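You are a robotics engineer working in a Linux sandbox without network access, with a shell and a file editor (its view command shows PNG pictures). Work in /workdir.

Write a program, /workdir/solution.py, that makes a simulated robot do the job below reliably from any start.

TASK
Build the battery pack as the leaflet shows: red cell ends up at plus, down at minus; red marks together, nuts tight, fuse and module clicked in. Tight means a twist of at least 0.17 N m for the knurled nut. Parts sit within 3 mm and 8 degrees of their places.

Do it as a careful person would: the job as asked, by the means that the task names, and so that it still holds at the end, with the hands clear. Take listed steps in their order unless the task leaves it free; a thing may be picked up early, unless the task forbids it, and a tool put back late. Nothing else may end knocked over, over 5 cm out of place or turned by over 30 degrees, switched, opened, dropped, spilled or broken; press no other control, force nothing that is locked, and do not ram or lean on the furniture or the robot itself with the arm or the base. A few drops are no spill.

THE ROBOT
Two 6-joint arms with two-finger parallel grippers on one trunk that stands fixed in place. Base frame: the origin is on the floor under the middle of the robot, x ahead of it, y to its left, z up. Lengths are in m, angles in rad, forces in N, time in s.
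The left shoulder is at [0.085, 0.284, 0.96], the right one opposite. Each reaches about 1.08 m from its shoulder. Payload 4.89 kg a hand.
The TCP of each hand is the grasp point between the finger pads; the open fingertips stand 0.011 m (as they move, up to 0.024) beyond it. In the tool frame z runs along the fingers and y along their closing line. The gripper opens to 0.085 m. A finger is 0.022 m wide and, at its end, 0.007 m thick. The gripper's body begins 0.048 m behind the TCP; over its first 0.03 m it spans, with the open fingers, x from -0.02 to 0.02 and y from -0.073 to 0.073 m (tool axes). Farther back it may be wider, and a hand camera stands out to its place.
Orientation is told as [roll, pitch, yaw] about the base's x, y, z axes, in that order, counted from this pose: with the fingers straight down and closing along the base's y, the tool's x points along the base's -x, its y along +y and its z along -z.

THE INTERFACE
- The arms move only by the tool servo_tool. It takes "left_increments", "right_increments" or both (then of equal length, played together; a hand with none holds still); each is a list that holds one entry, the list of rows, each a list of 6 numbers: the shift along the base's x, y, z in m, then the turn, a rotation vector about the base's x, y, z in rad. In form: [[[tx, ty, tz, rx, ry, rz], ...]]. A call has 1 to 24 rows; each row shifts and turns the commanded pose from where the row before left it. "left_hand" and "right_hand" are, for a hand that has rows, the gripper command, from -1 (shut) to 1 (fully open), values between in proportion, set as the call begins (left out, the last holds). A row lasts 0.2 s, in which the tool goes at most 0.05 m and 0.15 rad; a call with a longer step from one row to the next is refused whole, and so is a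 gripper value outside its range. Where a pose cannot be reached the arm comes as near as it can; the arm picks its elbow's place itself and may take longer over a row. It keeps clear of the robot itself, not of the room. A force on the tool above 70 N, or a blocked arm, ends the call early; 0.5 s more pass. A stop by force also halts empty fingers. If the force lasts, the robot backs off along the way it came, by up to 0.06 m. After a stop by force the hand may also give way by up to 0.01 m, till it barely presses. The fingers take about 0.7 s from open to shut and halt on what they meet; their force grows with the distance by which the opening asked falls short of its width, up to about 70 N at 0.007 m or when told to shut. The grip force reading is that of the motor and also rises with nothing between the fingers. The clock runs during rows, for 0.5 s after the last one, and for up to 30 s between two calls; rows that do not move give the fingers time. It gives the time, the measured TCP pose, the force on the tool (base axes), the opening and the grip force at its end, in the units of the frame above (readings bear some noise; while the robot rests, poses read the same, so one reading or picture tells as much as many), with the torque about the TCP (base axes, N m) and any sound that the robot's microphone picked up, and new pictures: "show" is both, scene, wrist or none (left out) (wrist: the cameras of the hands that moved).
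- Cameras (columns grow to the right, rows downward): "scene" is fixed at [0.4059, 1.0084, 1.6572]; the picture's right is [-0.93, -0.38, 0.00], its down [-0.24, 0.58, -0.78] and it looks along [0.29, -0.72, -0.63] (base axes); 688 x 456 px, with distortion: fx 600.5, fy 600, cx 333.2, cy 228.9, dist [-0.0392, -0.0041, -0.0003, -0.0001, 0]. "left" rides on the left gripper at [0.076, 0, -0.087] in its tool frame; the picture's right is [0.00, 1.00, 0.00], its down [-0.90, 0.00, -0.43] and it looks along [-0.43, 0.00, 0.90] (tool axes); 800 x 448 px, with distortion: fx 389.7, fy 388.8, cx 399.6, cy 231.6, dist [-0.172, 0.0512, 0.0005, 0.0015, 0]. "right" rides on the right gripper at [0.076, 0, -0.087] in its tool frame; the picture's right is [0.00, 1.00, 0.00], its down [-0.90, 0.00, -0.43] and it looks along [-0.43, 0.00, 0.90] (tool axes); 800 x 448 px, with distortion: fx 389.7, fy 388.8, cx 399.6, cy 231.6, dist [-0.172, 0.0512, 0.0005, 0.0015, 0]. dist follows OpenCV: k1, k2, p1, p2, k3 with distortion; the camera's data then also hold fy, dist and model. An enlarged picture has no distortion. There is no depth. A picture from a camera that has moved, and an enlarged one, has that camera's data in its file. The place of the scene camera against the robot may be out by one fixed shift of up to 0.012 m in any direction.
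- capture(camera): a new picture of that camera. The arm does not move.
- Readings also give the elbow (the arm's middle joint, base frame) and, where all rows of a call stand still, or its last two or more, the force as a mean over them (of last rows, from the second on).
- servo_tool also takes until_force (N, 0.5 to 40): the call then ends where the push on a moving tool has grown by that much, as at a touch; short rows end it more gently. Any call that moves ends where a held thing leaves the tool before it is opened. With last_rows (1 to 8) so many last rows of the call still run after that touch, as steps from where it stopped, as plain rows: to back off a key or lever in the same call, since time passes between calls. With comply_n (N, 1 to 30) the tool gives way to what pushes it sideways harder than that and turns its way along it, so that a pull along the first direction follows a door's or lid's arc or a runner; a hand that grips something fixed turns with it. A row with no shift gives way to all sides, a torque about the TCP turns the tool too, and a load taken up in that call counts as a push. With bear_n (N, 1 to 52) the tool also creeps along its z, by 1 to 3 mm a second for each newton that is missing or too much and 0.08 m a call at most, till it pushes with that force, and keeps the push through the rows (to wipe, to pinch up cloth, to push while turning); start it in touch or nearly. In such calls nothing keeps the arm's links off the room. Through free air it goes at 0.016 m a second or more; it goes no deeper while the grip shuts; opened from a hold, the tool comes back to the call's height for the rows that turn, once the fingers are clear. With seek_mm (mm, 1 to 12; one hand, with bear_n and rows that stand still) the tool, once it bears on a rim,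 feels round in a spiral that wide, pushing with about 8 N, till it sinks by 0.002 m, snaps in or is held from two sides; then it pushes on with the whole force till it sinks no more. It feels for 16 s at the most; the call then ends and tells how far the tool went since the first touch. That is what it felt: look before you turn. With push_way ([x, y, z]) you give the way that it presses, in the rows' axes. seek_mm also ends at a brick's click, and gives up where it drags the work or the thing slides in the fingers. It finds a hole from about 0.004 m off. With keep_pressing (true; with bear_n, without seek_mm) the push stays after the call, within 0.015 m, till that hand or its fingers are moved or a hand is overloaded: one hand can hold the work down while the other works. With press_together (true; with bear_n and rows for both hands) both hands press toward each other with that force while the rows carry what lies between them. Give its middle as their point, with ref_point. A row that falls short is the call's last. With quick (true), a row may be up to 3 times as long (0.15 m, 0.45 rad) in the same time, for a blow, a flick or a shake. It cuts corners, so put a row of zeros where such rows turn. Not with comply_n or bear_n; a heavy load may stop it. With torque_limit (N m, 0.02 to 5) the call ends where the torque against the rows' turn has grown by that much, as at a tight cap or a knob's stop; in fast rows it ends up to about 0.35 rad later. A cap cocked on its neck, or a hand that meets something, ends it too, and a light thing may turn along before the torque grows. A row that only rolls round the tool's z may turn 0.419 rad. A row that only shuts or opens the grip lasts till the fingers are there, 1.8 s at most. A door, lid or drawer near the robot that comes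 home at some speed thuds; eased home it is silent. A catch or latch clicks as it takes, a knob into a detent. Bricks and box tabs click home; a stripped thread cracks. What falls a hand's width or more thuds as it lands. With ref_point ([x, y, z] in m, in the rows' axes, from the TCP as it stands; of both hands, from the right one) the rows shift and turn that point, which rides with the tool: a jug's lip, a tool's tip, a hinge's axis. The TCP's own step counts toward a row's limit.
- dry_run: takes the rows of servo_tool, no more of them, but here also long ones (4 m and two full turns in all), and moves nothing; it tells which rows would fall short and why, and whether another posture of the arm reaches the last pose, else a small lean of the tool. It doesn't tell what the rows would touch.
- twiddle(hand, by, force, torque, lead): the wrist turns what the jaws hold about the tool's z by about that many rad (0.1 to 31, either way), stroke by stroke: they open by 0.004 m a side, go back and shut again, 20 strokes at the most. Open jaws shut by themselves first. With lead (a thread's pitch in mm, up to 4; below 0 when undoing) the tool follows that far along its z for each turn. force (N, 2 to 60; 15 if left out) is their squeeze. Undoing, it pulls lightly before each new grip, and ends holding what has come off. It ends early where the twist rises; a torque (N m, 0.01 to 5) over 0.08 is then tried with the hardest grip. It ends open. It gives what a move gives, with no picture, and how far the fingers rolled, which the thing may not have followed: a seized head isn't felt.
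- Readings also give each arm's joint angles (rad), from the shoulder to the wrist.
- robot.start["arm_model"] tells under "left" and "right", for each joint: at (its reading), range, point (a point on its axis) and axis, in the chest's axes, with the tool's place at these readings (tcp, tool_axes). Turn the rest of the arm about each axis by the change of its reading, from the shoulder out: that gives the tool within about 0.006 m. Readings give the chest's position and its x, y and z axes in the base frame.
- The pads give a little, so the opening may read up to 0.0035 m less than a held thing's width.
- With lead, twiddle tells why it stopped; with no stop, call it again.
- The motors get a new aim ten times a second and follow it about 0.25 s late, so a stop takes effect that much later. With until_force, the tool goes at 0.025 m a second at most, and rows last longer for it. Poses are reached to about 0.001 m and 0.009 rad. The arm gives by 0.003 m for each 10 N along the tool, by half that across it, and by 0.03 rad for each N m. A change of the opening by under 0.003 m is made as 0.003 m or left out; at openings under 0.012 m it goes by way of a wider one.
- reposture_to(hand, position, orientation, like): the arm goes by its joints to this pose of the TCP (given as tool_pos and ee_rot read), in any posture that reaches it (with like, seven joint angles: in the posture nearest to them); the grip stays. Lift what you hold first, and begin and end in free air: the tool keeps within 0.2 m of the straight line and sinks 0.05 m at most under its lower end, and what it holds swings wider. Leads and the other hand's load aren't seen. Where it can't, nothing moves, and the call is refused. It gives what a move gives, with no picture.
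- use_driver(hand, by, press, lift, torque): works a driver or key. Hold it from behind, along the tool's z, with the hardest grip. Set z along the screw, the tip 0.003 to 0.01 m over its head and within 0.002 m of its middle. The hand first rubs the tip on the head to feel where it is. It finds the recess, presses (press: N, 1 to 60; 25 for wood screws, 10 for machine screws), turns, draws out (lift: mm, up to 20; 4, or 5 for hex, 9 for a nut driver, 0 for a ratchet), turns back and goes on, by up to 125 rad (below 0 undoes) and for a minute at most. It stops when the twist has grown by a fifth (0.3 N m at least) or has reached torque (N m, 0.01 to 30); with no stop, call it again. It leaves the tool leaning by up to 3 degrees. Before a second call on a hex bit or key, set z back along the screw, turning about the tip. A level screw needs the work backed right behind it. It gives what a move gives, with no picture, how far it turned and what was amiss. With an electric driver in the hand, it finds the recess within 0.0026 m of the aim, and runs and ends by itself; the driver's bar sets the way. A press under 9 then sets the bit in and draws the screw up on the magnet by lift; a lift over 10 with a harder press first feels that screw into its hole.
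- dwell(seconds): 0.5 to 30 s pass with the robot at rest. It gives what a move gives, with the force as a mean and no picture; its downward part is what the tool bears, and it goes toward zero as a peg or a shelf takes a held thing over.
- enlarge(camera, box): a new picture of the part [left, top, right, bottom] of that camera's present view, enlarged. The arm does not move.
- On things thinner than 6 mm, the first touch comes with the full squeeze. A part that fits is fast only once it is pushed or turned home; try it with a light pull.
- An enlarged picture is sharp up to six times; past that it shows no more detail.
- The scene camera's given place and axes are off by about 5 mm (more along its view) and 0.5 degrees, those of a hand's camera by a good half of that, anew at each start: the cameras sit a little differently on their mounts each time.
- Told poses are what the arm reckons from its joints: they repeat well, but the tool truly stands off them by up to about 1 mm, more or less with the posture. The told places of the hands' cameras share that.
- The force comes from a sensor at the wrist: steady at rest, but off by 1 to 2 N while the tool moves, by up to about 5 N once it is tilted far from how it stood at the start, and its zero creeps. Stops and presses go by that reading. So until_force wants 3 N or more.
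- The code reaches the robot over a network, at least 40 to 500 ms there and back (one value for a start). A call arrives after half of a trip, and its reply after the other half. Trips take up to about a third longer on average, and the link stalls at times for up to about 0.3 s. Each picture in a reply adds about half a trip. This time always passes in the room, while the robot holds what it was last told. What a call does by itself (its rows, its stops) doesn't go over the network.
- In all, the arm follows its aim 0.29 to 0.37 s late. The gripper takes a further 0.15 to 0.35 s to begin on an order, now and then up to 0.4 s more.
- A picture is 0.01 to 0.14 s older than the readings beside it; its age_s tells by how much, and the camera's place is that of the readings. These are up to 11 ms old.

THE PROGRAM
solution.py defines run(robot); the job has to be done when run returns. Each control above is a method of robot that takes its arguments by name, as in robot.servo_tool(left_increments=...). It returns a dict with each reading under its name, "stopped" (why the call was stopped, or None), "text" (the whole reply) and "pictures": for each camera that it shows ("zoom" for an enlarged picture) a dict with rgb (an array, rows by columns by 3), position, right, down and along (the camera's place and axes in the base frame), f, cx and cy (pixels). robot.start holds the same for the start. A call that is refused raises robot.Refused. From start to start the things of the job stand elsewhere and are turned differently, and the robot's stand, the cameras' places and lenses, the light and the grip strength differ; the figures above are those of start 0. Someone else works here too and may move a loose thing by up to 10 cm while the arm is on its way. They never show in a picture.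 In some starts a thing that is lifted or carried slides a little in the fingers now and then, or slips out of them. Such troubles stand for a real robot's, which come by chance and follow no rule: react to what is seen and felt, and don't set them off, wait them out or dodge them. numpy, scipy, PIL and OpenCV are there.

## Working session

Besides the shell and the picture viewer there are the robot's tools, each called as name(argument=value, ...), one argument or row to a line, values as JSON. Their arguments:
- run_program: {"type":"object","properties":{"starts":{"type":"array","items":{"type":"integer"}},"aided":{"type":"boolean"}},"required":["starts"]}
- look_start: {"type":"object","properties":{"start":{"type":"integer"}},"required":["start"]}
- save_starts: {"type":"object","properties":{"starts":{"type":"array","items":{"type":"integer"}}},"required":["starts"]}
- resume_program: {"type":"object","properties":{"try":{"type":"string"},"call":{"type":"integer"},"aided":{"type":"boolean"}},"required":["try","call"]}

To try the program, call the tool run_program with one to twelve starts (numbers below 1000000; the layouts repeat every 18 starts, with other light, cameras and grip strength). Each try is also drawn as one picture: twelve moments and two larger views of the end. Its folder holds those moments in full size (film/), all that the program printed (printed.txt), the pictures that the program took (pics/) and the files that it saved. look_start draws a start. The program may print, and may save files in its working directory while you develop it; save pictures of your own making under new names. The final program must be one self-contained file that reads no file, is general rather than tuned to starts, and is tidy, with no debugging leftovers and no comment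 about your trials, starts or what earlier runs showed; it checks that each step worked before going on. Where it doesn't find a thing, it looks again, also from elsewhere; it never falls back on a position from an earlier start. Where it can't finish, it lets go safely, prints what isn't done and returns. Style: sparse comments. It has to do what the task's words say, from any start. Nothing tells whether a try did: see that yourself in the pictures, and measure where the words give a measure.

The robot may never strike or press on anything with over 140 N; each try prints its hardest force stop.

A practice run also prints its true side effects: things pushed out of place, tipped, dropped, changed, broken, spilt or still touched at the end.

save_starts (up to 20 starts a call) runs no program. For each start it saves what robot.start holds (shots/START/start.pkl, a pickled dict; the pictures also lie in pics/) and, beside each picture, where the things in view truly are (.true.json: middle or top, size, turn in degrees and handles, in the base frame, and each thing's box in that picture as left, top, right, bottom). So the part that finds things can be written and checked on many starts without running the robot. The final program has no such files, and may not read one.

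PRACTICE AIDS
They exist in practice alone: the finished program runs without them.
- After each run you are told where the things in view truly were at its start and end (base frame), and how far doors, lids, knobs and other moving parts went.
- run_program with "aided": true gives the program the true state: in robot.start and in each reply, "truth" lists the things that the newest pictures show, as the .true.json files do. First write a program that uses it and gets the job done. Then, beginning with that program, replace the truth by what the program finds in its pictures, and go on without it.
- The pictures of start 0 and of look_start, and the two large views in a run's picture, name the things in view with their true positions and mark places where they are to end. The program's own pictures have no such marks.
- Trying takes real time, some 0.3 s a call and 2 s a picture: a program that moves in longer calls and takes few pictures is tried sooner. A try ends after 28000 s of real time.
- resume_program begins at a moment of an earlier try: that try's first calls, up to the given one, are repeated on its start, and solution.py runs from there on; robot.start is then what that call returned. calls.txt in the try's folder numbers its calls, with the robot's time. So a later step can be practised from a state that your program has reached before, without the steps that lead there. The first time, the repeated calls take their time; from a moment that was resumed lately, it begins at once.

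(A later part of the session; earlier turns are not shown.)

```bash
cd /workdir && wc -l src/*.py && cat src/10_geometry.py src/20_parts.py src/25_holds.py
```

```text
   131 src/10_geometry.py
   164 src/20_parts.py
    81 src/25_holds.py
   176 src/30_vision.py
   321 src/35_find.py
   115 src/38_reach.py
   181 src/40_arm.py
   177 src/45_plan.py
   196 src/50_bench.py
   447 src/60_job.py
  1989 total
"""Builds the battery pack: cells, sleeves, spacer, guards, contact plate, nuts, fuse and module."""
import copy
import functools
import itertools
from collections import namedtuple

import cv2
import numpy as np
from scipy import ndimage
from scipy.spatial import ConvexHull, cKDTree
from scipy.spatial.transform import Rotation

MM = 0.001
X, Y, Z = np.eye(3)
HANDS = ('left', 'right')


# ---------------------------------------------------------------- poses (4 x 4 matrices)

def unit(v):
    return v / np.linalg.norm(v)


def shift(x=0.0, y=0.0, z=0.0):
    T = np.eye(4)
    T[:3, 3] = x, y, z
    return T


def turn(axis, degrees):
    T = np.eye(4)
    T[:3, :3] = Rotation.from_rotvec(np.radians(degrees) * np.asarray(axis, float)).as_matrix()
    return T


def frame(origin, x, z):
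    T = np.eye(4)
    T[:3, 2] = unit(z)
    T[:3, 1] = unit(np.cross(z, x))
    T[:3, 0] = np.cross(T[:3, 1], T[:3, 2])
    T[:3, 3] = origin
    return T


def inverse(T):
    out = np.eye(4)
    out[:3, :3] = T[:3, :3].T
    out[:3, 3] = -T[:3, :3].T @ T[:3, 3]
    return out


def apply(T, points):
    return points @ T[:3, :3].T + T[:3, 3]


def nudge(T, step):
    """T shifted by step[:3] and turned about its own origin by step[3:], both in the outer axes."""
    out = T.copy()
    out[:3, :3] = Rotation.from_rotvec(step[3:]).as_matrix() @ T[:3, :3]
    out[:3, 3] += step[:3]
    return out


def between(A, B):
    return np.r_[B[:3, 3] - A[:3, 3], Rotation.from_matrix(B[:3, :3] @ A[:3, :3].T).as_rotvec()]


def distance(A, B):
    return np.linalg.norm(A[:3, 3] - B[:3, 3])


def angle(a, b):
    return np.degrees(np.arccos(np.clip(unit(a) @ unit(b), -1, 1)))


def heading(v):
    return np.degrees(np.arctan2(v[1], v[0]))


# ---------------------------------------------------------------- shapes (sizes in mm)

class Piece:
    """A convex solid, or a flat marking that shows from the side it faces. A solid hides nothing within its slack."""

    def __init__(self, points, colour=None, facing=None, slack=0.5):
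        self.points = np.asarray(points, float) * MM
        self.colour, self.facing, self.slack, self.planes = colour, facing, slack * MM, None
        self.centre = self.points.mean(0)
        self.radius = np.linalg.norm(self.points - self.centre, axis=1).max()
        if facing is None:
            self.planes = np.unique(ConvexHull(self.points).equations.round(6), axis=0)

    def gap(self, points):
        return (points @ self.planes[:, :3].T + self.planes[:, 3]).max(-1)

    def hides(self, eye, points):
        start = self.planes[:, :3] @ eye + self.planes[:, 3] + self.slack
        end = points @ self.planes[:, :3].T + self.planes[:, 3] + self.slack
        with np.errstate(divide='ignore', invalid='ignore'):
            cut = start / (start - end)
        enter = np.where((start > 0) & (end <= 0), cut, 0).max(1)
        leave = np.where((start <= 0) & (end > 0), cut, 1).min(1)
        return (enter < leave) & ~((start > 0) & (end > 0)).any(1)


def box(x, y, z, colour=None, bevel=0.0, slack=0.5):
    corners = np.array(list(itertools.product(x, y, z)), float)
    inward = np.sign(corners.mean(0) - corners) * bevel
    return Piece(np.vstack([corners + inward * keep for keep in 1 - np.eye(3)]), colour, slack=slack)


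def circle(x, y, radius, z, sides=28):
    a = np.arange(sides) * 2 * np.pi / sides
    return np.c_[x + radius * np.cos(a), y + radius * np.sin(a), np.full(sides, z)]


def rod(x, y, radius, z, colour=None, bevel=0.0, sides=28):
    rings = [(radius - bevel, z[0]), (radius, z[0] + bevel), (radius, z[1] - bevel), (radius - bevel, z[1])]
    return Piece(np.vstack([circle(x, y, r, h, sides) for r, h in dict.fromkeys(rings)]), colour)


def disc(x, y, radius, z, colour, facing=Z):
    return Piece(circle(x, y, radius, z), colour, facing)


def patch(x, y, z, colour):
    return Piece([(a, b, z) for a in x for b in y], colour, Z)


def around(middle, half):
    return middle - half, middle + half


# ---------------------------------------------------------------- the kit (mm; the holder's top middle is the pack's origin)

MAT, TABLE = -28, -38
BOARD = (-179, 200), (-380, 380)
BENCH = (-195, 215), (-520, 560)
ROWS, COLUMNS, STUDS, SLOTS = (22, -22), (39, 13, -13, -39), (68, -68), (40, -40)
PLUS_COLUMNS = 39, -13


def surface(pieces, spacing=3 * MM):
    points = []
    for piece in pieces:
        if piece.planes is None:
            continue
        low, high = piece.points.min(0), piece.points.max(0)
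        grid = np.stack(np.meshgrid(*[np.linspace(a, b, int((b - a) / spacing) + 2) for a, b in zip(low, high)]), -1).reshape(-1, 3)
        gap = piece.gap(grid)
        grid, gap = grid[np.abs(gap) < spacing * 0.6], gap[np.abs(gap) < spacing * 0.6]
        normal = piece.planes[(grid @ piece.planes[:, :3].T + piece.planes[:, 3]).argmax(1), :3]
        points.append(grid - normal * gap[:, None])
    return np.vstack(points)


class Part:
    """pieces: its model. rests: how it may be found lying. settings: how it may be set down.
    probes: (colour, points) to find it by. twins: the turns that leave it the same; lookalikes: those that nearly do."""

    def __init__(self, name, pieces, rests=(), settings=(), probes=(), twins=(np.eye(4),), round_=False, lookalikes=()):
        self.name, self.pieces, self.rests, self.settings = name, pieces, rests, settings
        self.twins, self.round, self.lookalikes = list(twins), round_, lookalikes
        self.probes = [(colour, np.array(points, float) * MM) for colour, points in probes]
        self.cloud = surface(pieces)
        self.corners = self.cloud[ConvexHull(self.cloud).vertices]
        self.radius = np.linalg.norm(self.cloud, axis=1).max()


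def grid_of(x, y, z):
    return list(itertools.product(x, y, z))


def rest(height, tilt=0):
    return shift(z=height * MM) @ turn(Y, tilt)


def bored(radius, half, bore):
    ends = [(half, Z), (-half, -Z)]
    return [rod(0, 0, radius, (-half, half), 'any', 0.65)] + [disc(0, 0, r, z, 'any', way) for z, way in ends for r in (radius - 0.65, bore)]


def holder_pieces():
    pieces = [box((-47, 47), (-82, 82), (MAT, 0)), patch((-47, 47), (-82, 82), 0, 'any'), patch((-38, -22), (61, 79), 0, 'red')]
    pieces += [rod(0, y, 3, (0, 60), sides=12) for y in STUDS]
    pieces += [patch(around(x, 1.75), (-50.2, 50.2), 0, 'dark') for x in SLOTS]
    pieces += [disc(x, y, 12, 0, 'dark') for x in ROWS for y in COLUMNS]
    pieces += [patch((-1.8, 1.8), around(y, 7.6), 0, 'light') for y in COLUMNS]
    return pieces + [patch(x, around(y, 1.8), 0, 'light') for y in PLUS_COLUMNS for x in ((-7.6, -1.8), (1.8, 7.6))]


def fitting_pieces():
    pieces = [rod(x, y, 15.8, (MAT, MAT + 12), sides=12) for x in (-70, -130) for y in (155, 210, 265, 320)]
    for y in (155, 215, 270, 320):
        pieces += [rod(-5, y, 7.8, (MAT, MAT + 4), sides=12), rod(-5, y, 2.4, (MAT, MAT + 14), sides=6)]
    pieces += [box((-136, -114), around(y, half), (MAT, MAT + 14)) for y, half in ((40, 20), (-40, 22))]
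    pieces += [box((-38, 38), around(y, 4.5), (MAT, MAT + 10)) for y in (87, -87)]
    pieces += [box(around(x, 4.5), (-64, 64), (MAT, MAT + 10)) for x in (52, -52)]
    pieces += [box(x, around(y, 2), (MAT, MAT + 8)) for x in ((-35, 45), (-152, -72)) for y in (-205, -255)]
    return pieces + [box((73, 87), around(y + d, 6), (MAT, MAT + 14)) for y in (-165, -295) for d in (-33, 33)]


def plate_pieces():
    pieces = [box((-47, 47), (-82, 82), (0, 5), 'green'), box((-14.2, 14.2), (-38, 38), (5, 20)),
              patch((-14.2, 14.2), (-38, 38), 20, 'any'), box((25, 41), (-75, -57), (5, 12.5), 'yellow', 1.5),
              patch((-40, -24), (59, 77), 5, 'red'), patch((-1.6, 1.6), around(21, 10.15), 20, 'dark'),
              patch((-2.55, 2.55), around(-19, 12.15), 20, 'dark')]
    return pieces + [patch(around(x, 8.1), around(y, 21.1), 5, 'orange') for x in (28, -28) for y in (26, -26)]


def spacer_pieces():
    pieces = [box((-37.1, 37.1), (-56.1, 56.1), (0, 6.1), 'blue', slack=1.6), box((-6, 6), (-35, 35), (5, 18), None, 1.4),
              patch((-4.6, 4.6), (-33.6, 33.6), 18, 'any')]
    for side in (1, -1):
        pieces += [box((-13.1, 13.1), (side * 56, side * 80.1), (0, 6.1), 'blue'), box((-13, 13), (side * 54, side * 58), (-0.7, 6.8)),
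                   rod(0, side * 68, 7.4, (6, 19), 'any', 1), disc(0, side * 68, 3.4, 18.7, 'dark')]
    return pieces + [disc(x, y, 11.25, 4.8, 'any') for x in ROWS for y in COLUMNS]


def guard_pieces():
    """The sheet, and its corners as lines of their own: edge-on, nothing else tells how it is held."""
    corners = [box((-1, 1), around(y, 0.02), around(z, 0.02), 'any') for y in (50, -50) for z in (34.2, -34.2)]
    return [box((-1.5, 1.5), (-50, 50), (-35, 35), 'yellow'), *corners]


def blade(thick, wide):
    return Piece([(x, side * y, z) for x in (-thick, thick) for side in (1, -1) for y, z in ((wide, 0), (wide, -10.5), (wide - 1.5, -12))], 'any')


HALF_TURN = np.eye(4), turn(Z, 180)
ROUND = [turn(Z, a) for a in range(0, 360, 15)]
ROUND_AND_OVER = ROUND + [T @ turn(X, 180) for T in ROUND]

FITTINGS = Part('fittings', fitting_pieces())
HOLDER = Part('holder', holder_pieces(), [rest(-MAT)], (),
              [('red', grid_of((-34, -26), (65, 75), [0])), ('dark', grid_of((-34, 0, 34), (-75, -58, 56), [0])),
               ('light', grid_of([0], COLUMNS, [0]))])
CELL = Part('cell', [rod(0, 0, 10.85, (25.5, 34), 'red', 0.8), rod(0, 0, 10.7, (-26.4, 25.5), 'green'), rod(0, 0, 10.7, (-34.8, -26.4), 'any', 0.8),
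                     rod(0, 0, 4, (34, 35)), disc(0, 0, 4, 35.1, 'light'), disc(0, 0, 7.8, -35.2, 'light', -Z)],
            [rest(35), rest(10.5, 90), rest(35, 180)], [rest(35), rest(10.5, 90), rest(35, 180)],
            [('cell', grid_of([0], [0], (20, 8, -8, -20))), ('red', circle(0, 0, 6.5, 32, 6))], ROUND, True)
SLEEVE = Part('sleeve', bored(7.5, 13, 4.3), [rest(13), rest(7.5, 90)], [rest(13), rest(7.5, 90)], (), ROUND_AND_OVER, True)
NUT = Part('nut', bored(11.5, 6, 4.1), [rest(6), rest(11.5, 90), rest(10, 22), rest(10, 42)], [rest(6), rest(11.5, 90)], (), ROUND_AND_OVER, True)
SPACER = Part('spacer', spacer_pieces(), [rest(6)], [rest(0)],
              [('blue', grid_of([0], (-76, -50, -25, 0, 25, 50, 76), [6]) + grid_of((-32, 32), (-52, -26, 0, 26, 52), [6])),
               ('not blue', grid_of((-22, 22), (-68, -39, -13, 13, 39, 68), [6]))], HALF_TURN)
GUARD = Part('guard', guard_pieces(), [rest(38), rest(1.5, 90)], [rest(1.5, 90)],
             [('yellow', grid_of([0], (-45, -15, 15, 45), (-15, 8, 31))),
              ('not yellow', grid_of([0], (-56, 56), (-15, 8, 31)) + grid_of([0], (-30, 0, 30), (-42, 42)))],
             [A @ B for A in HALF_TURN for B in (np.eye(4), turn(X, 180))])
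PLATE = Part('plate', plate_pieces(), [rest(7)], [rest(0)],
             [('green', grid_of((-42, -12, 12), (-76, -54), [5]) + grid_of((-12, 12, 42), (54, 76), [5]) + grid_of((-42, 42), (-25, 0, 25), [5])),
              ('orange', grid_of((-30, 30), (-42, -12, 12, 42), [5])), ('red', grid_of((-35, -29), (64, 72), [5]))])
FUSE = Part('fuse', [box((-5, 5), (-14.5, 14.5), (0, 21), 'orange', 1.8), blade(1.5, 10)], [rest(5, 90)], [rest(5, 90)],
            [('orange', grid_of([0], (-11.5, 11.5), (3, 10.5, 18))), ('pale', grid_of([0], (-6, 0, 6), (-5, -9))),
             ('not orange', grid_of([0], (-20, 20), (4, 17)) + grid_of([0], (-9, 9), (-6, 26)))],
            lookalikes=[shift(z=21 * MM) @ turn(X, 180)])
MODULE = Part('module', [box((-6, 6), (-17, 17), (8, 32), 'purple', 1.8), box((-6, 6), (-15, 15), (0, 8), 'any', 1), blade(2, 12)],
              [rest(6, 90)], [rest(6, 90)],
              [('purple', grid_of([0], (-14, 14), (11, 20, 29))), ('pale', grid_of([0], (-8, 0, 8), (2, -8))),
               ('not purple', grid_of([0], (-23, 23), (12, 28)) + grid_of([0], (-10, 10), (1, 38)))],
              lookalikes=[shift(z=40 * MM) @ turn(X, 180)])


# ---------------------------------------------------------------- the gripper

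OPEN = 85


def fingertip(opening):
    return 0.0243 - 0.0572 * (1 - np.sqrt(1 - ((opening / 2 - 0.005) / 0.0572) ** 2))


def gripper_boxes(opening, shut_to=None):
    """Boxes (low and high corners, tool frame) round the hand while its opening goes to shut_to."""
    wide, narrow = opening / MM / 2, (opening if shut_to is None else shut_to) / MM / 2
    tip, back = fingertip(2 * narrow * MM) / MM, fingertip(opening) / MM
    finger = [(11, narrow, wide + 7, back - 38, tip), (8, narrow + 7, wide + 13, back - 38, tip - 5),
              (19.5, narrow, wide + 14, back - 52, tip - 38), (14, narrow + 13, wide + 31, back - 56, tip - 37),
              (19.5, 0.75 * narrow, max(wide + 32, 50), back - 70, tip - 54)]
    boxes = [((-x, min(s * a, s * b), z0), (x, max(s * a, s * b), z1)) for x, a, b, z0, z1 in finger for s in (1, -1)]
    boxes += [((-20, -64 - wide / 4, -100), (20, 64 + wide / 4, -48)), ((-38, -38, -170), (38, 38, -98)),
              ((-58, -17, -121), (-30, 17, -83)), ((30, -15, -126), (100, 15, -80))]
    return np.array(boxes) * MM


def finger_pieces(opening):
    return [box(*(corners / MM + [[-0.7], [0.7]]).T) for corners in gripper_boxes(opening)[:10]]


def finger_strips(opening):
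    """The grey flanks of the fingertips, which face the hand's camera."""
    half, tip = opening / MM / 2, fingertip(opening) / MM
    return [Piece(grid_of([10.8], (side * (half + 1.8), side * (half + 6.95)), (tip - 35.4, tip - 1.3)), 'light', X) for side in (1, -1)]
PLAIN, PLUGS = (SLEEVE, NUT), (FUSE, MODULE)


@functools.cache
def hand_cloud(opening, shut_to):
    boxes = gripper_boxes(opening * MM, shut_to * MM)
    points = [surface([box(*(corners / MM).T)], 4 * MM) for corners in boxes]
    return np.vstack(points).astype(np.float32)


class Hold:
    """A way to hold a part: the tool's pose in its frame, leaning about the closing line."""

    def __init__(self, width, lean, x, z, cost=0.0, over=False, about=np.eye(4), passing=False):
        self.width, self.lean, self.passing = width, lean, passing
        self.cost = cost + (lean / 60) ** 2 * (not passing)
        self.pose = (about @ shift(x * MM, 0, z * MM) @ turn(Y, 180 - lean) @ turn(Z, 180 * over)
                     @ shift(z=-fingertip(width * MM)))


def leaning_holds(width, leans, low, half=np.inf, cost=0.0, about=np.eye(4)):
    """Holds whose pads reach down to low along the part's axis, and less than half past that axis."""
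    holds = []
    for lean in leans:
        sin, cos = np.sin(np.radians(lean)), np.cos(np.radians(lean))
        x = 6 * sin if lean < 40 else min(6 * sin, half - 1.3 - 11 * cos)
        holds += [Hold(width, lean, x, low + 11 * abs(sin), cost, over, about) for over in (False, True)]
    return holds


def side_holds(width, x, heights, cost=1.0, passing=False):
    return [Hold(width, 90, x, z, cost + abs(z) / 50, over, passing=passing) for z in heights for over in (False, True)]


def blade_holds(width, half, middle):
    holds = side_holds(width, half - 1.3, [middle - 3])
    for lean, over in itertools.product((30, 45, 60), (False, True)):
        sin, cos = np.sin(np.radians(lean)), np.cos(np.radians(lean))
        holds.append(Hold(width, lean, half - 1.1 - 11 * cos, middle + (lean - 45) / 5 - 11 * sin, 0, over))
    return holds


def spare_holds(width, depths, middle, offsets, about=np.eye(4), leans=(90, 65, 115, 45, 135)):
    """Shallow, slanting or off-centre holds on a lying part: good enough to get it out of a tight spot."""
    holds = []
    for lean, (rank, x), offset, over in itertools.product(leans, enumerate(depths), offsets, (False, True)):
        cos = np.cos(np.radians(lean))
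        cost = 6 + 3 * rank + abs(offset) / 3 + 2 * abs(cos) - (lean / 60) ** 2
        holds += [Hold(width, lean, x - 11 * abs(cos), middle + offset - 12 * cos, cost, over, about)] if not rank or lean == 90 else []
    return holds


def endways(middle):
    return shift(z=middle * MM) @ turn(X, 90)


ACROSS, FLIPPED = turn(Z, 90), turn(X, 180)
LEANS = 0, 15, 30, 45, 60
HOLDS = {
    CELL: (leaning_holds(21, LEANS, 15, 10.5) + leaning_holds(21, LEANS, 15, 10.5, about=FLIPPED)
           + side_holds(21, 6, [0], passing=True) + side_holds(21, 6, [-23, 23])),
    SLEEVE: leaning_holds(15, LEANS[:2], -2, 7.5) + leaning_holds(15, LEANS[2:], -7, 7.5) + side_holds(15, 5, [0]),
    NUT: leaning_holds(23, [0], -3.5) + leaning_holds(23, LEANS[1:], -4.8, 11.5) + side_holds(23, 6, [0]),
    SPACER: leaning_holds(74, LEANS[:3], -3, about=ACROSS) + leaning_holds(12, LEANS[:4], 8, cost=1, about=ACROSS),
    GUARD: (leaning_holds(3, LEANS[:4], 22, about=ACROSS)
            + [Hold(70, 0, y, 0.5, 1, over, turn(Y, 90) @ ACROSS, True) for y in (-32, 32) for over in (False, True)]),
    PLATE: leaning_holds(28.4, (0, 15, -15, 30, -30, 45, -45), 7, about=ACROSS),
    FUSE: blade_holds(29, 5, 13),
    MODULE: blade_holds(34, 6, 27),
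}
SPARE_HOLDS = {
    CELL: spare_holds(21, (7, 3), 0, (0, -15, 15, -30, 30)) + spare_holds(70, (7, 3), 0, [0], endways(0), [90]),
    SLEEVE: (spare_holds(15, (6, 3), 0, (0, 7, 14)) + spare_holds(26, (6, 2), 0, (0, -7, 7), endways(0), [90])
             + [Hold(15, 0, x, z, 6 + abs(x) / 3) for x in (0, -6, 6) for z in (-2, 4)]),
    NUT: (spare_holds(23, (8, 3), 0, (0, 6, 10)) + spare_holds(12, (6, -3), 0, (0, -8, 8), endways(0), [90])
          + [Hold(23, 0, x, z, 6 + abs(x) / 3 + z) for x in (0, -6, 6) for z in (-3.5, 0)]),
    SPACER: [],
    GUARD: spare_holds(70, [0.5], 0, (0, -20, 20, -40, 40), endways(0)),
    PLATE: [],
    FUSE: spare_holds(29, (3.7, 0.2), 10.5, (0, -6, 6, -12, 12)) + spare_holds(33, [3.7], 0, (0, -6, 6, -12, 12), endways(4.5)),
    MODULE: spare_holds(34, (4.7, 0.5), 20, (0, -7, 7, -14, 14)) + spare_holds(44, [4.7], 0, (0, -7, 7, -14, 14), endways(10)),
}
```

```bash
cd /workdir && cat src/30_vision.py src/35_find.py
```

```text
# ---------------------------------------------------------------- pictures and model fitting

CONTRAST = {name: np.array(weights, np.float32) for name, weights in {
    'light': (.33, .33, .33), 'dark': (-.33, -.33, -.33), 'red': (.8, -.6, -.2), 'green': (-.7, 1, -.3),
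    'blue': (-.9, 0, .9), 'yellow': (.4, .4, -.8), 'orange': (.8, -.2, -.6), 'purple': (.3, -.9, .6)}.items()}


class View:
    def __init__(self, picture, correction=np.eye(4), blockers=()):
        self.rgb = np.ascontiguousarray(picture['rgb'])
        self.told = frame(picture['position'], picture['right'], picture['along'])
        self.pose = self.told @ correction
        self.focal = np.array([picture['f'], picture.get('fy', picture['f'])])
        self.middle = np.array([picture['cx'], picture['cy']])
        self.dist = np.array(picture.get('dist', np.zeros(5)), float)
        self.size = np.array(self.rgb.shape[1::-1])
        self.blockers = list(blockers)
        self.smooth = cv2.GaussianBlur(self.rgb.astype(np.float32), (0, 0), 0.8)
        self.maps = {}

    @property
    def eye(self):
        return self.pose[:3, 3]

    def project(self, points, pose=None):
        local = apply(inverse(self.pose if pose is None else pose), points)
        depth = np.maximum(local[..., 2], 1e-3)
        x, y = local[..., 0] / depth, local[..., 1] / depth
        k1, k2, p1, p2, k3 = self.dist
        r2 = np.minimum(x * x + y * y, 4.0)
        gain = 1 + r2 * (k1 + r2 * (k2 + r2 * k3))
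        return self.middle + self.focal * np.stack([x * gain + 2 * p1 * x * y + p2 * (r2 + 2 * x * x),
                                                    y * gain + 2 * p2 * x * y + p1 * (r2 + 2 * y * y)], -1)

    def ray(self, pixel):
        wanted = (np.asarray(pixel, float) - self.middle) / self.focal
        xy = wanted
        for _ in range(12):
            r2 = xy @ xy
            xy = wanted / (1 + r2 * (self.dist[0] + r2 * self.dist[1]))
        return unit(self.pose[:3, :3] @ np.r_[xy, 1])

    def on_level(self, pixel, z):
        ray = self.ray(pixel)
        return self.eye + ray * (z - self.eye[2]) / min(ray[2], -1e-3)

    def inside(self, pixels, border=2):
        return ((pixels >= border) & (pixels <= self.size - 1 - border)).all(-1)

    def pixel_size(self, point):
        return max((point - self.eye) @ self.pose[:3, 2], 1e-3) / self.focal[0]

    def shows(self, points, others=()):
        seen = self.inside(self.project(points))
        for pieces, pose in [*self.blockers, *others]:
            back = inverse(pose)
            seen &= ~hidden(pieces, apply(back, self.eye), apply(back, points))
        return seen


def sample(image, pixels):
    flat = pixels.reshape(-1, 2).astype(np.float32)
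    count = len(flat)
    flat = np.resize(flat, (-(-count // 512), 512, 2))
    values = cv2.remap(image, flat, None, cv2.INTER_LINEAR, borderMode=cv2.BORDER_REPLICATE)
    return values.reshape(-1, *image.shape[2:])[:count].reshape(*pixels.shape[:-1], *image.shape[2:])


def hidden(pieces, eye, points):
    out = np.zeros(len(points), bool)
    rays = points - eye
    rays /= np.linalg.norm(rays, axis=1, keepdims=True)
    for piece in pieces:
        if piece.planes is not None:
            to = piece.centre - eye
            near = ~out & (to @ to - (rays @ to) ** 2 < piece.radius ** 2)
            if near.any():
                out[near] = piece.hides(eye, points[near])
    return out


def outline(pieces, pose, view, others=()):
    """Visible contour points of a model in its own frame, with image normals and the piece of each."""
    eye = apply(inverse(pose), view.eye)
    scale = view.pixel_size(pose[:3, 3])
    found = []
    for index, piece in enumerate(pieces):
        if piece.colour is None or piece.facing is not None and unit(eye - piece.centre) @ piece.facing < 0.2:
            continue
        pixels = view.project(apply(pose, piece.points))
        ring = cv2.convexHull(pixels.astype(np.float32), returnPoints=False)[:, 0]
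        after = np.roll(ring, -1)
        edges = pixels[after] - pixels[ring]
        lengths = np.linalg.norm(edges, axis=1) + 1e-9
        ends = np.cumsum(lengths)
        count = int(np.clip(ends[-1] * scale / (2 * MM), 12, 70))
        at = (np.arange(count) + 0.5) * ends[-1] / count
        k = np.searchsorted(ends, at)
        share = (1 - (ends[k] - at) / lengths[k])[:, None]
        points = piece.points[ring[k]] * (1 - share) + piece.points[after[k]] * share
        normals = np.c_[edges[k, 1], -edges[k, 0]] / lengths[k, None]
        normals *= np.sign(((pixels[ring[k]] - pixels.mean(0)) * normals).sum(1, keepdims=True))
        found.append(np.c_[points, normals, np.full(count, index)])
    if not found:
        return np.zeros((0, 3)), np.zeros((0, 2)), np.zeros(0, int)
    found = np.vstack(found)
    found = found[view.shows(apply(pose, found[:, :3]), [(pieces, pose), *others])]
    return found[:, :3], found[:, 3:5], found[:, 5].astype(int)


def match(pieces, pose, view, reach, others=()):
    """Looks across the model's contours for the picture's edges, up to reach (m) away."""
    points, normals, index = outline(pieces, pose, view, others)
    if not len(points):
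        return points, normals, np.zeros((0, 2)), np.zeros(0), index
    pixels = view.project(apply(pose, points))
    span = max(reach / view.pixel_size(pose[:3, 3]), 2.0)
    step = max(0.5, span / 14)
    steps = np.arange(-int(span / step) - 2, int(span / step) + 3) * step
    along = normals[:, ::-1] * [1, -1]
    lines = pixels[:, None] + normals[:, None] * steps[:, None]
    profile = sum(sample(view.smooth, lines + side * along[:, None]) for side in (-1.5, 0, 1.5)) / 3
    fall = (profile[:, :-2] - profile[:, 2:]) / (2 * step) ** 0.5
    strength = np.linalg.norm(fall, axis=2) / 1.7
    for i in np.unique(index):
        if pieces[i].colour in CONTRAST:
            mine = index == i
            strength[mine] = np.sqrt(np.maximum(fall[mine] @ CONTRAST[pieces[i].colour], 0) * strength[mine])
    inner = strength[:, 1:-1]
    peak = (inner >= strength[:, :-2]) & (inner >= strength[:, 2:])
    best = (peak * np.sqrt(inner) * np.exp(-0.7 * (steps[2:-2] / span) ** 2)).argmax(1) + 1
    rows = np.arange(len(best))
    before, top, after = (strength[rows, best + k] for k in (-1, 0, 1))
    offset = steps[best + 1] + step * np.clip((before - after) / np.minimum(2 * (before - 2 * top + after), -1e-6), -.5, .5)
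    weight = np.clip((top - 1.5) / 4, 0, 1) * peak[rows, best - 1]
    return points, normals, pixels + normals * offset[:, None], weight, index


def misses(pose, view, found, camera=None):
    points, normals, edges = found[:3]
    return ((view.project(apply(pose, points), camera) - edges) * normals).sum(1) * view.pixel_size(pose[:3, 3])


def improved(errors, weight, state, softs, noise):
    """One robust Gauss-Newton step. The state is in units of its own doubt."""
    error, ones = errors(state), np.eye(len(state))
    slope = np.stack([(errors(state + 1e-3 * e) - error) / 1e-3 for e in ones], 1)
    change = 0 * state
    for soft in softs:
        w = weight / (1 + ((error + slope @ change) / soft) ** 2) ** 2 / (noise + soft) ** 2
        change = -np.linalg.solve(slope.T * w @ slope + ones, slope.T * w @ error + state)
    return state + change


def fit(pieces, guess, views, spread, reach=4 * MM, axes=np.eye(3), others=()):
    """Refines a pose on the pictures' edges. spread: its doubt along and about the axes (mm, degrees).

    Gives the pose and the share of the contour that the pictures bear out."""
    basis = np.kron(np.eye(2), axes) * np.r_[np.array(spread[:3]) * MM, np.radians(spread[3:])]
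    state = np.zeros(6)
    fine = max((0.3 if len(views) == 1 else 0.5) * MM, 0.8 * np.mean([view.pixel_size(guess[:3, 3]) for view in views]))
    for width in np.geomspace(max(reach, 2 * fine), 2 * fine, 5):
        pose = nudge(guess, basis @ state)
        found = [match(pieces, pose, view, width, others) for view in views]
        weight = np.concatenate([f[3] for f in found])
        if weight.sum() < 6:
            return guess, 0.0

        def errors(s):
            moved = nudge(guess, basis @ s)
            return np.concatenate([misses(moved, view, f) for view, f in zip(views, found)])

        state = improved(errors, weight, state, np.geomspace(0.6 * width, max(0.15 * width, fine / 2), 6), 4 * fine)
    return nudge(guess, basis @ state), float(np.mean(weight * (np.abs(errors(state)) < fine * 1.3)))


# ---------------------------------------------------------------- finding things

HUES = {'red': (-2, 13, 0.42), 'orange': (24, 13, 0.5), 'yellow': (50, 11, 0.55), 'green': (135, 36, 0.26),
        'blue': (222, 16, 0.55), 'purple': (268, 26, 0.27)}


def ramp(values, middle, width):
    return np.clip((values - middle) / width + 0.5, 0, 1)


def colour_map(view, colour):
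    if colour not in view.maps:
        if colour.startswith('not '):
            result = 1 - colour_map(view, colour[4:])
        elif colour == 'any colour':
            result = np.max([colour_map(view, hue) for hue in HUES], 0)
        elif colour == 'cell':
            result = cv2.morphologyEx(np.maximum(colour_map(view, 'green'), colour_map(view, 'red')), cv2.MORPH_CLOSE, np.ones((7, 7)))
        else:
            hue, saturation, value = cv2.split(cv2.cvtColor(view.smooth / 255, cv2.COLOR_RGB2HSV))
            if colour in HUES:
                middle, half, least = HUES[colour]
                result = ramp(-np.abs((hue - middle + 180) % 360 - 180), -half, 6) * ramp(saturation, least, 0.14) * ramp(value, 0.14, 0.08)
            elif colour == 'dark':
                result = ramp(-value, -0.45, 0.15) * ramp(-saturation * value, -0.13, 0.06)
            else:
                result = ramp(value, 0.5, 0.25) * ramp(-saturation, -0.16 if colour == 'pale' else -0.25, 0.1)
        view.maps[colour] = result.astype(np.float32)
    return view.maps[colour]


def uncovered(view, things, margin=3):
    """1 where the picture shows none of these things, nor the fingers."""
    free = np.ones(view.rgb.shape[:2], np.uint8)
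    for pieces, pose in [*view.blockers, *things]:
        for piece in pieces:
            points = apply(pose, piece.points)
            points = points[(points - view.eye) @ view.pose[:3, 2] > 0.01]
            if piece.planes is not None and len(points) > 2:
                cv2.fillConvexPoly(free, cv2.convexHull(np.clip(view.project(points), -4000, 4000).astype(np.int32)), 0)
    return cv2.erode(free, np.ones((2 * margin + 1,) * 2, np.uint8)).astype(np.float32)


def level_at(pack, point):
    x, y, _ = np.moveaxis(apply(inverse(pack), point) / MM, -1, 0)
    on_board = (x > BOARD[0][0]) & (x < BOARD[0][1]) & (y > BOARD[1][0]) & (y < BOARD[1][1])
    return pack[2, 3] + np.where(on_board, MAT, TABLE) * MM


class Survey:
    """Pictures of a stretch of the bench, laid over each other on a level grid."""

    def __init__(self, views, ground, step, known=()):
        self.views, self.ground, self.step = views, ground, step
        self.across = unit(ground[1, 0] - ground[0, 0]), unit(ground[0, 1] - ground[0, 0])
        self.free = [uncovered(view, known) for view in views]
        self.layers = {}

    @classmethod
    def over(cls, views, pack, xs, ys, step, known=()):
        x, y = np.meshgrid(np.arange(*xs, step), np.arange(*ys, step), indexing='ij')
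        ground = apply(pack, np.stack([x, y, 0 * x], -1))
        ground[..., 2] = level_at(pack, ground)
        return cls(views, ground, step, known)

    def sights(self, height):
        if height not in self.layers:
            points = self.ground + Z * height
            self.layers[height] = []
            for view, free in zip(self.views, self.free):
                pixels = view.project(points).astype(np.float32)
                to = points - view.eye
                weight = view.inside(pixels) * sample(free, pixels) * (to[..., 2] ** 2 / (to ** 2).sum(-1)) ** 2
                self.layers[height].append((view, pixels, weight.astype(np.float32)))
        return self.layers[height]

    def layer(self, colour, height):
        height = round(height / (4 * MM)) * 4 * MM
        if (colour, height) not in self.layers:
            sights = self.sights(height)
            total = sum(weight for _, _, weight in sights)
            self.layers[colour, height] = sum(sample(colour_map(view, colour), at) * weight for view, at, weight in sights) / (total + 0.02)
        return self.layers[colour, height]

    def proposals(self, part, count):
        """The likeliest poses of a coloured part, the best for each spot and way of lying."""
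        found = []
        for lie in part.rests:
            upright = abs(lie[2, 2]) > 0.9
            first = apply(lie, part.probes[0][1])
            spots = np.argwhere(ndimage.maximum_filter(self.layer(part.probes[0][0], first[:, 2].mean()) > 0.4,
                                                       2 * int(np.hypot(*first.T[:2]).min() / self.step) + 5))
            if not len(spots):
                continue
            yaws = [0] if part.round and upright else range(0, 360, 6 if part.radius > 0.05 else 12)
            scores = np.ones((len(yaws), len(spots)))
            for row, yaw in zip(scores, yaws):
                for colour, points in part.probes:
                    total = 0
                    for point in apply(turn(Z, yaw) @ lie, points):
                        at = np.clip(spots + np.rint([point @ way / self.step for way in self.across]).astype(int), 0, np.array(self.ground.shape[:2]) - 1)
                        total = total + self.layer(colour, point[2])[at[:, 0], at[:, 1]]
                    row *= 0.1 + 0.9 * total / len(points)
            best = scores.max(0) ** (2 / len(part.probes))
            for _ in range(count):
                k = best.argmax()
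                if best[k] < 0.3:
                    break
                found.append((best[k], shift(*self.ground[tuple(spots[k])]) @ turn(Z, yaws[scores[:, k].argmax()]) @ lie))
                best[np.linalg.norm(spots - spots[k], axis=1) * self.step < max(0.5 * part.radius, 0.016)] = 0
        return sorted(found, key=lambda entry: -entry[0])

    def oddities(self, count):
        """Spots with sharp, curved edges that no known thing accounts for, in each picture that shows them."""
        energy = []
        for view, free in zip(self.views, self.free):
            picture = np.log(view.smooth + 60)
            sharp = picture - cv2.GaussianBlur(picture, (0, 0), 3)
            du, dv = (np.clip(cv2.Sobel(sharp, -1, *order) / 8, -0.04, 0.04) * free[..., None] for order in ((1, 0), (0, 1)))
            width = 5 * MM / view.pixel_size(view.on_level(view.middle, self.ground[0, 0, 2]))
            uu, uv, vv = (cv2.GaussianBlur((a * b).mean(2), (0, 0), width) for a, b in ((du, du), (du, dv), (dv, dv)))
            energy.append(np.maximum((uu + vv) / 2 - np.hypot((uu - vv) / 2, uv), 0) ** 0.25)
        odd = 0
        for height in (8 * MM, 20 * MM):
            sights = self.sights(height)
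            total = sum(sample(e, at) * weight for e, (_, at, weight) in zip(energy, sights))
            odd = np.maximum(odd, 100 * (total / (sum(weight for _, _, weight in sights) + 0.1)) ** 2)
        odd = ndimage.gaussian_filter(odd, 3 * MM / self.step)
        peaks = np.argwhere((odd == ndimage.maximum_filter(odd, int(20 * MM / self.step))) & (odd > 0.1))
        peaks = sorted(peaks, key=lambda at: -odd[tuple(at)])[:count]
        return [(odd[tuple(at)], self.ground[tuple(at)]) for at in peaks]


def best_views(views, point, count, others=()):
    near = point + np.array([[0, 0, 0], [8, 8, 0], [8, -8, 0], [-8, 8, 0], [-8, -8, 0]]) * MM
    worth = [view.shows(near, others).mean() ** 2 * unit(view.eye - point)[2] / view.pixel_size(point) for view in views]
    return [views[k] for k in np.argsort(worth)[::-1][:count] if worth[k] > 0.3 * max(worth) > 0]


def coloured(part, pose, views, others=()):
    """The share of the part's coloured contour that has the right colour on its inner side."""
    shares = {}
    for view in views:
        points, normals, index = outline(part.pieces, pose, view, others)
        for i in np.unique(index):
            if part.pieces[i].colour in HUES:
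                pixels = view.project(apply(pose, points[index == i])) - normals[index == i] * 2 * MM / view.pixel_size(pose[:3, 3])
                shares.setdefault(part.pieces[i].colour, []).extend(sample(colour_map(view, part.pieces[i].colour), pixels))
    return np.mean([np.mean(values) for values in shares.values()]) if shares else 0.0


def nearby(things, point, reach=0.16):
    return [(pieces, pose) for pieces, pose in things if np.linalg.norm(pose[:3, 3] - point) < reach or len(pieces) > 30]


def likeness(part, pose, quality, views, others):
    return np.sqrt(quality * coloured(part, pose, views, others)) if part.probes else quality


def search(part, guess, views, rises, others):
    """The best fit near a guess that may be off by a centimetre, by some turn and by these heights: (likeness, pose)."""
    spread = 3, 3, 3 if len(views) > 1 else 1, 3, 3, 5
    offsets = np.array(grid_of(np.arange(-9, 9.1), np.arange(-9, 9.1), rises)) * MM
    yaws = [0] if part.round and abs(guess[2, 2]) > 0.99 else np.arange(-4, 5) * (0.025 if part.radius > 0.05 else 0.06)
    scanned = [scan(part.pieces, nudge(guess, np.r_[np.zeros(5), yaw]), views, offsets, others) for yaw in yaws]
    fits = [fit(part.pieces, start, views, spread, reach * MM, others=others)
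            for start, reach in ((guess, 4.5), (max(scanned, key=lambda entry: entry[0])[1], 2.5))]
    fits += [fit(part.pieces, pose @ other, views, spread, 2 * MM, others=others) for pose, _ in fits for other in part.lookalikes]
    return max(((likeness(part, pose, quality, views, others), pose) for pose, quality in fits), key=lambda entry: entry[0])


def tipped(part, worth, pose, views, others):
    """Improves a middling find by tipping it, for a part that leans on something: (likeness, pose)."""
    offsets = np.array(grid_of(np.arange(-9, 9.1), np.arange(-9, 9.1), (-4, 0, 4, 8))) * MM
    while 0.3 < worth < 0.8:
        guesses = [scan(part.pieces, nudge(pose, np.r_[0, 0, 0, 0.16 * np.cos(way), 0.16 * np.sin(way), 0]), views, offsets, others)
                   for way in np.arange(8) * np.pi / 4]
        fits = [fit(part.pieces, guess, views, (3, 3, 3, 5, 5, 5), 3 * MM, others=others)
                for _, guess in sorted(guesses, key=lambda entry: -entry[0])[:3]]
        better, leaning = max(((likeness(part, *entry, views, others), entry[0]) for entry in fits), key=lambda entry: entry[0])
        if better < worth + 0.05:
            break
        worth, pose = better, leaning
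    return worth, pose


def is_known(part, pose, known):
    return any(pieces is part.pieces and distance(pose, other) < 0.014 for pieces, other in known)


def recognise(part, survey, count, known=()):
    """Up to count poses of a coloured part that the pictures bear out, besides the known ones."""
    tried = []
    for _, guess in survey.proposals(part, count + 3 + sum(pieces is part.pieces for pieces, _ in known)):
        if is_known(part, guess, known) or any(worth > 0.6 and overlap(part, guess, part, pose) for worth, pose in tried):
            continue
        others = nearby(known, guess[:3, 3])
        views = best_views(survey.views, guess[:3, 3], 3, others)
        if views:
            tried.append(tipped(part, *search(part, guess, views, (-10, -5, 0, 5, 10), others), views, others))
    kept = []
    for worth, pose in sorted(tried, key=lambda entry: -entry[0]):
        if worth > 0.45 and not is_known(part, pose, known) and not any(overlap(part, pose, part, other) for _, other in kept):
            kept.append((worth, pose))
    return kept[:count]


def overlap(part, pose, other, other_pose, depth=1.2 * MM):
    if distance(pose, other_pose) > part.radius + other.radius:
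        return False
    points = apply(inverse(other_pose) @ pose, np.vstack([part.cloud, part.cloud * 0.5]))
    return distance(pose, other_pose) < 0.012 or any(piece.planes is not None and piece.gap(points).min() < -depth for piece in other.pieces)


def edge_field(view, point):
    """For each pixel the cosine and sine of twice its edge's direction; zero where there is no edge."""
    width = max(round(0.7 * MM / view.pixel_size(point)), 1)
    if width not in view.maps:
        picture = cv2.GaussianBlur(view.smooth, (0, 0), 0.8 * np.sqrt(width ** 2 - 0.99))
        du, dv = (cv2.Sobel(picture, -1, *order) * width / 8 for order in ((1, 0), (0, 1)))
        uu, uv, vv = ((a * b).mean(2) for a, b in ((du, du), (du, dv), (dv, dv)))
        usual = cv2.blur(uu + vv, (6 * width + 1,) * 2)
        view.maps[width] = np.dstack([uu - vv, 2 * uv]) / (0.5 * (uu + vv) + usual + 8)[..., None]
    return view.maps[width]


def scan(pieces, guess, views, offsets, others=()):
    """The offset of the guess at which its contours lie best on the pictures' edges: (score, pose)."""
    scores, count = np.zeros(len(offsets)), 20
    for view in views:
        points, normals, _ = outline(pieces, guess, view, others)
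        if len(points):
            moves = view.project(guess[:3, 3] + offsets) - view.project(guess[:3, 3])
            field = sample(edge_field(view, guess[:3, 3]), view.project(apply(guess, points)) + moves[:, None])
            scores += field[..., 0] @ (normals[:, 0] ** 2 - normals[:, 1] ** 2) + field[..., 1] @ (2 * normals[:, 0] * normals[:, 1])
            count += len(points)
    return scores.max() / count, shift(*offsets[scores.argmax()]) @ guess


def colourless(part, pose, views):
    points = apply(pose, part.cloud)
    return 1 - np.mean([sample(colour_map(view, 'any colour'), view.project(points)).mean() for view in views])


def identify(ground, views, others=(), parts=PLAIN):
    """Which of the plain round parts lies at this spot, and how: (quality, part, pose)."""
    tried = [(0.0, NUT, shift(*ground))]
    for part in parts if views else ():
        for lie in part.rests:
            tilt = angle(lie[:3, 2], Z)
            yaws = range(0, 1 if tilt < 1 else 180 if tilt > 89 else 360, 15 if tilt > 89 else 30)
            across = np.arange(-1, 1.01, 0.125) * max(10 * MM, 1.1 * lie[2, 3] if tilt < 89 else part.radius)
            offsets = np.array(grid_of(across, across, np.array((-2, 1, 4) if tilt > 89 else (0, 2) if tilt < 1 else (-7, -3, 1, 5)) * MM))
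            scanned = [scan(part.pieces, shift(*ground) @ turn(Z, yaw) @ lie, views, offsets, others) for yaw in yaws]
            for _, guess in sorted(scanned, key=lambda entry: -entry[0])[:2]:
                pose, quality = fit(part.pieces, guess, views, (3, 3, 3, 10, 10, 10), 2.5 * MM, others=others)
                edges = max(scan(part.pieces, pose, views, np.zeros((1, 3)), others)[0], 0)
                tried.append((np.sqrt(quality * edges) * min(1.4 * colourless(part, pose, views), 1), part, pose))
    return max(tried, key=lambda entry: entry[0])


def track(pieces, guess, views, spread, axes=np.eye(3), others=()):
    """Like fit, after a search along the first two axes, as wide as one and a half times their spread."""
    offsets = np.array(grid_of(*[np.linspace(-1.5, 1.5, 2 * int(min(4 * s, 12)) + 1) * s * MM for s in spread[:2]], [0])) @ axes.T
    return fit(pieces, scan(pieces, guess, views, offsets, others)[1], views, spread, 1.8 * MM, axes, others)


def in_fingers(part, tool, grasp, view, others=()):
    """The pose of a held part, which may have slid or swung between the pads, and the quality of that fit."""
    axes, spread = tool[:3, :3], (1.5, 0.6, 1.5, 1.5, 2, 1)
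    tries = [track(part.pieces, tool @ turn(X, cant) @ grasp, [view], (0.8, *spread[1:]), axes, others) for cant in (0, -1.5, 1.5)]
    steady, quality = max(tries, key=lambda entry: entry[1] - 3 * np.linalg.norm(between(tool @ grasp, entry[0])[3:]))
    offsets = np.array(grid_of(np.arange(-10, 10.1, 0.4), (-0.4, 0, 0.4), [0])) * MM @ axes.T
    guesses = [scan(part.pieces, tool @ shift(z=slid * MM) @ turn(Y, tilt) @ inverse(tool) @ steady, [view], offsets, others)
               for slid in np.arange(-3, 10, 1.5) for tilt in (-25, -18, -12, -8, -4.5, -2, 0, 2, 4.5, 8, 12, 18, 25)]
    fits = [fit(part.pieces, guess, [view], spread, 1.5 * MM, axes, others) for _, guess in sorted(guesses, key=lambda entry: -entry[0])[:8]]
    slid = max(fits, key=lambda entry: entry[1] - 8 * distance(entry[0], steady))
    return slid if slid[1] > quality + 0.12 else (steady, quality)


def calibrate(views, pack, opening):
    """The camera's offset from its told place, from pictures of the holder and the fingers: (offset, holder pose, quality)."""
    prior = np.r_[np.full(3, 3 * MM), np.full(3, 0.006), np.full(3, 0.02), 0.0002, 0.0002, 0.05, np.tile([0.0005] * 3 + [0.002] * 3, len(views))]
    strips, tools = finger_strips(opening), [view.blockers[0][1] for view in views]
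    views, bare = ([copy.copy(view) for view in views] for _ in range(2))
    for view in bare:
        view.blockers = []

    def unpack(s):
        steps = (s * prior).reshape(-1, 6)
        pose = nudge(pack, steps[1])
        return nudge(np.eye(4), steps[0]), pose, [nudge(pose, step) for step in steps[2:]]

    state = np.zeros(len(prior))
    holders = [fit(HOLDER.pieces, pack, [view], (6, 6, 4, 0.5, 0.5, 3), 8 * MM)[0] for view in views]
    for reach in (1.5 * MM, 1.0 * MM, 0.8 * MM):
        found = [match(HOLDER.pieces, pose, view, reach) for pose, view in zip(holders, views)]
        for tool, view in zip(tools, bare) if state.any() else ():
            found.append(match(strips, fit(strips, tool, [view], (2, 2, 2, 0.5, 0.5, 0.5), 2.5 * MM)[0], view, 0.8 * MM))

        def errors(s):
            offset, _, poses = unpack(s)
            return np.concatenate([misses(pose, view, f, view.told @ offset) for pose, view, f in zip(poses + tools, views * 2, found)])

        state = improved(errors, np.concatenate([f[3] for f in found]), state, np.geomspace(12 * MM, 0.4 * MM, 10), 0.3 * MM)
        offset, pose, holders = unpack(state)
        for view in views + bare:
            view.pose = view.told @ offset
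    return offset, pose, float(np.mean(np.abs(errors(state)) < 0.5 * MM))


def plus_marks(pack, views):
    """The two columns of pockets whose mark has a cross bar."""
    def bar(y):
        points = apply(pack, np.array([(-5, y, 0), (5, y, 0)]) * MM)
        values = [sample(view.smooth, view.project(points)).mean(1)[view.shows(points, [(HOLDER.pieces, pack)])] for view in views]
        return np.median(np.concatenate(values))

    return sorted(COLUMNS, key=bar)[2:]
```

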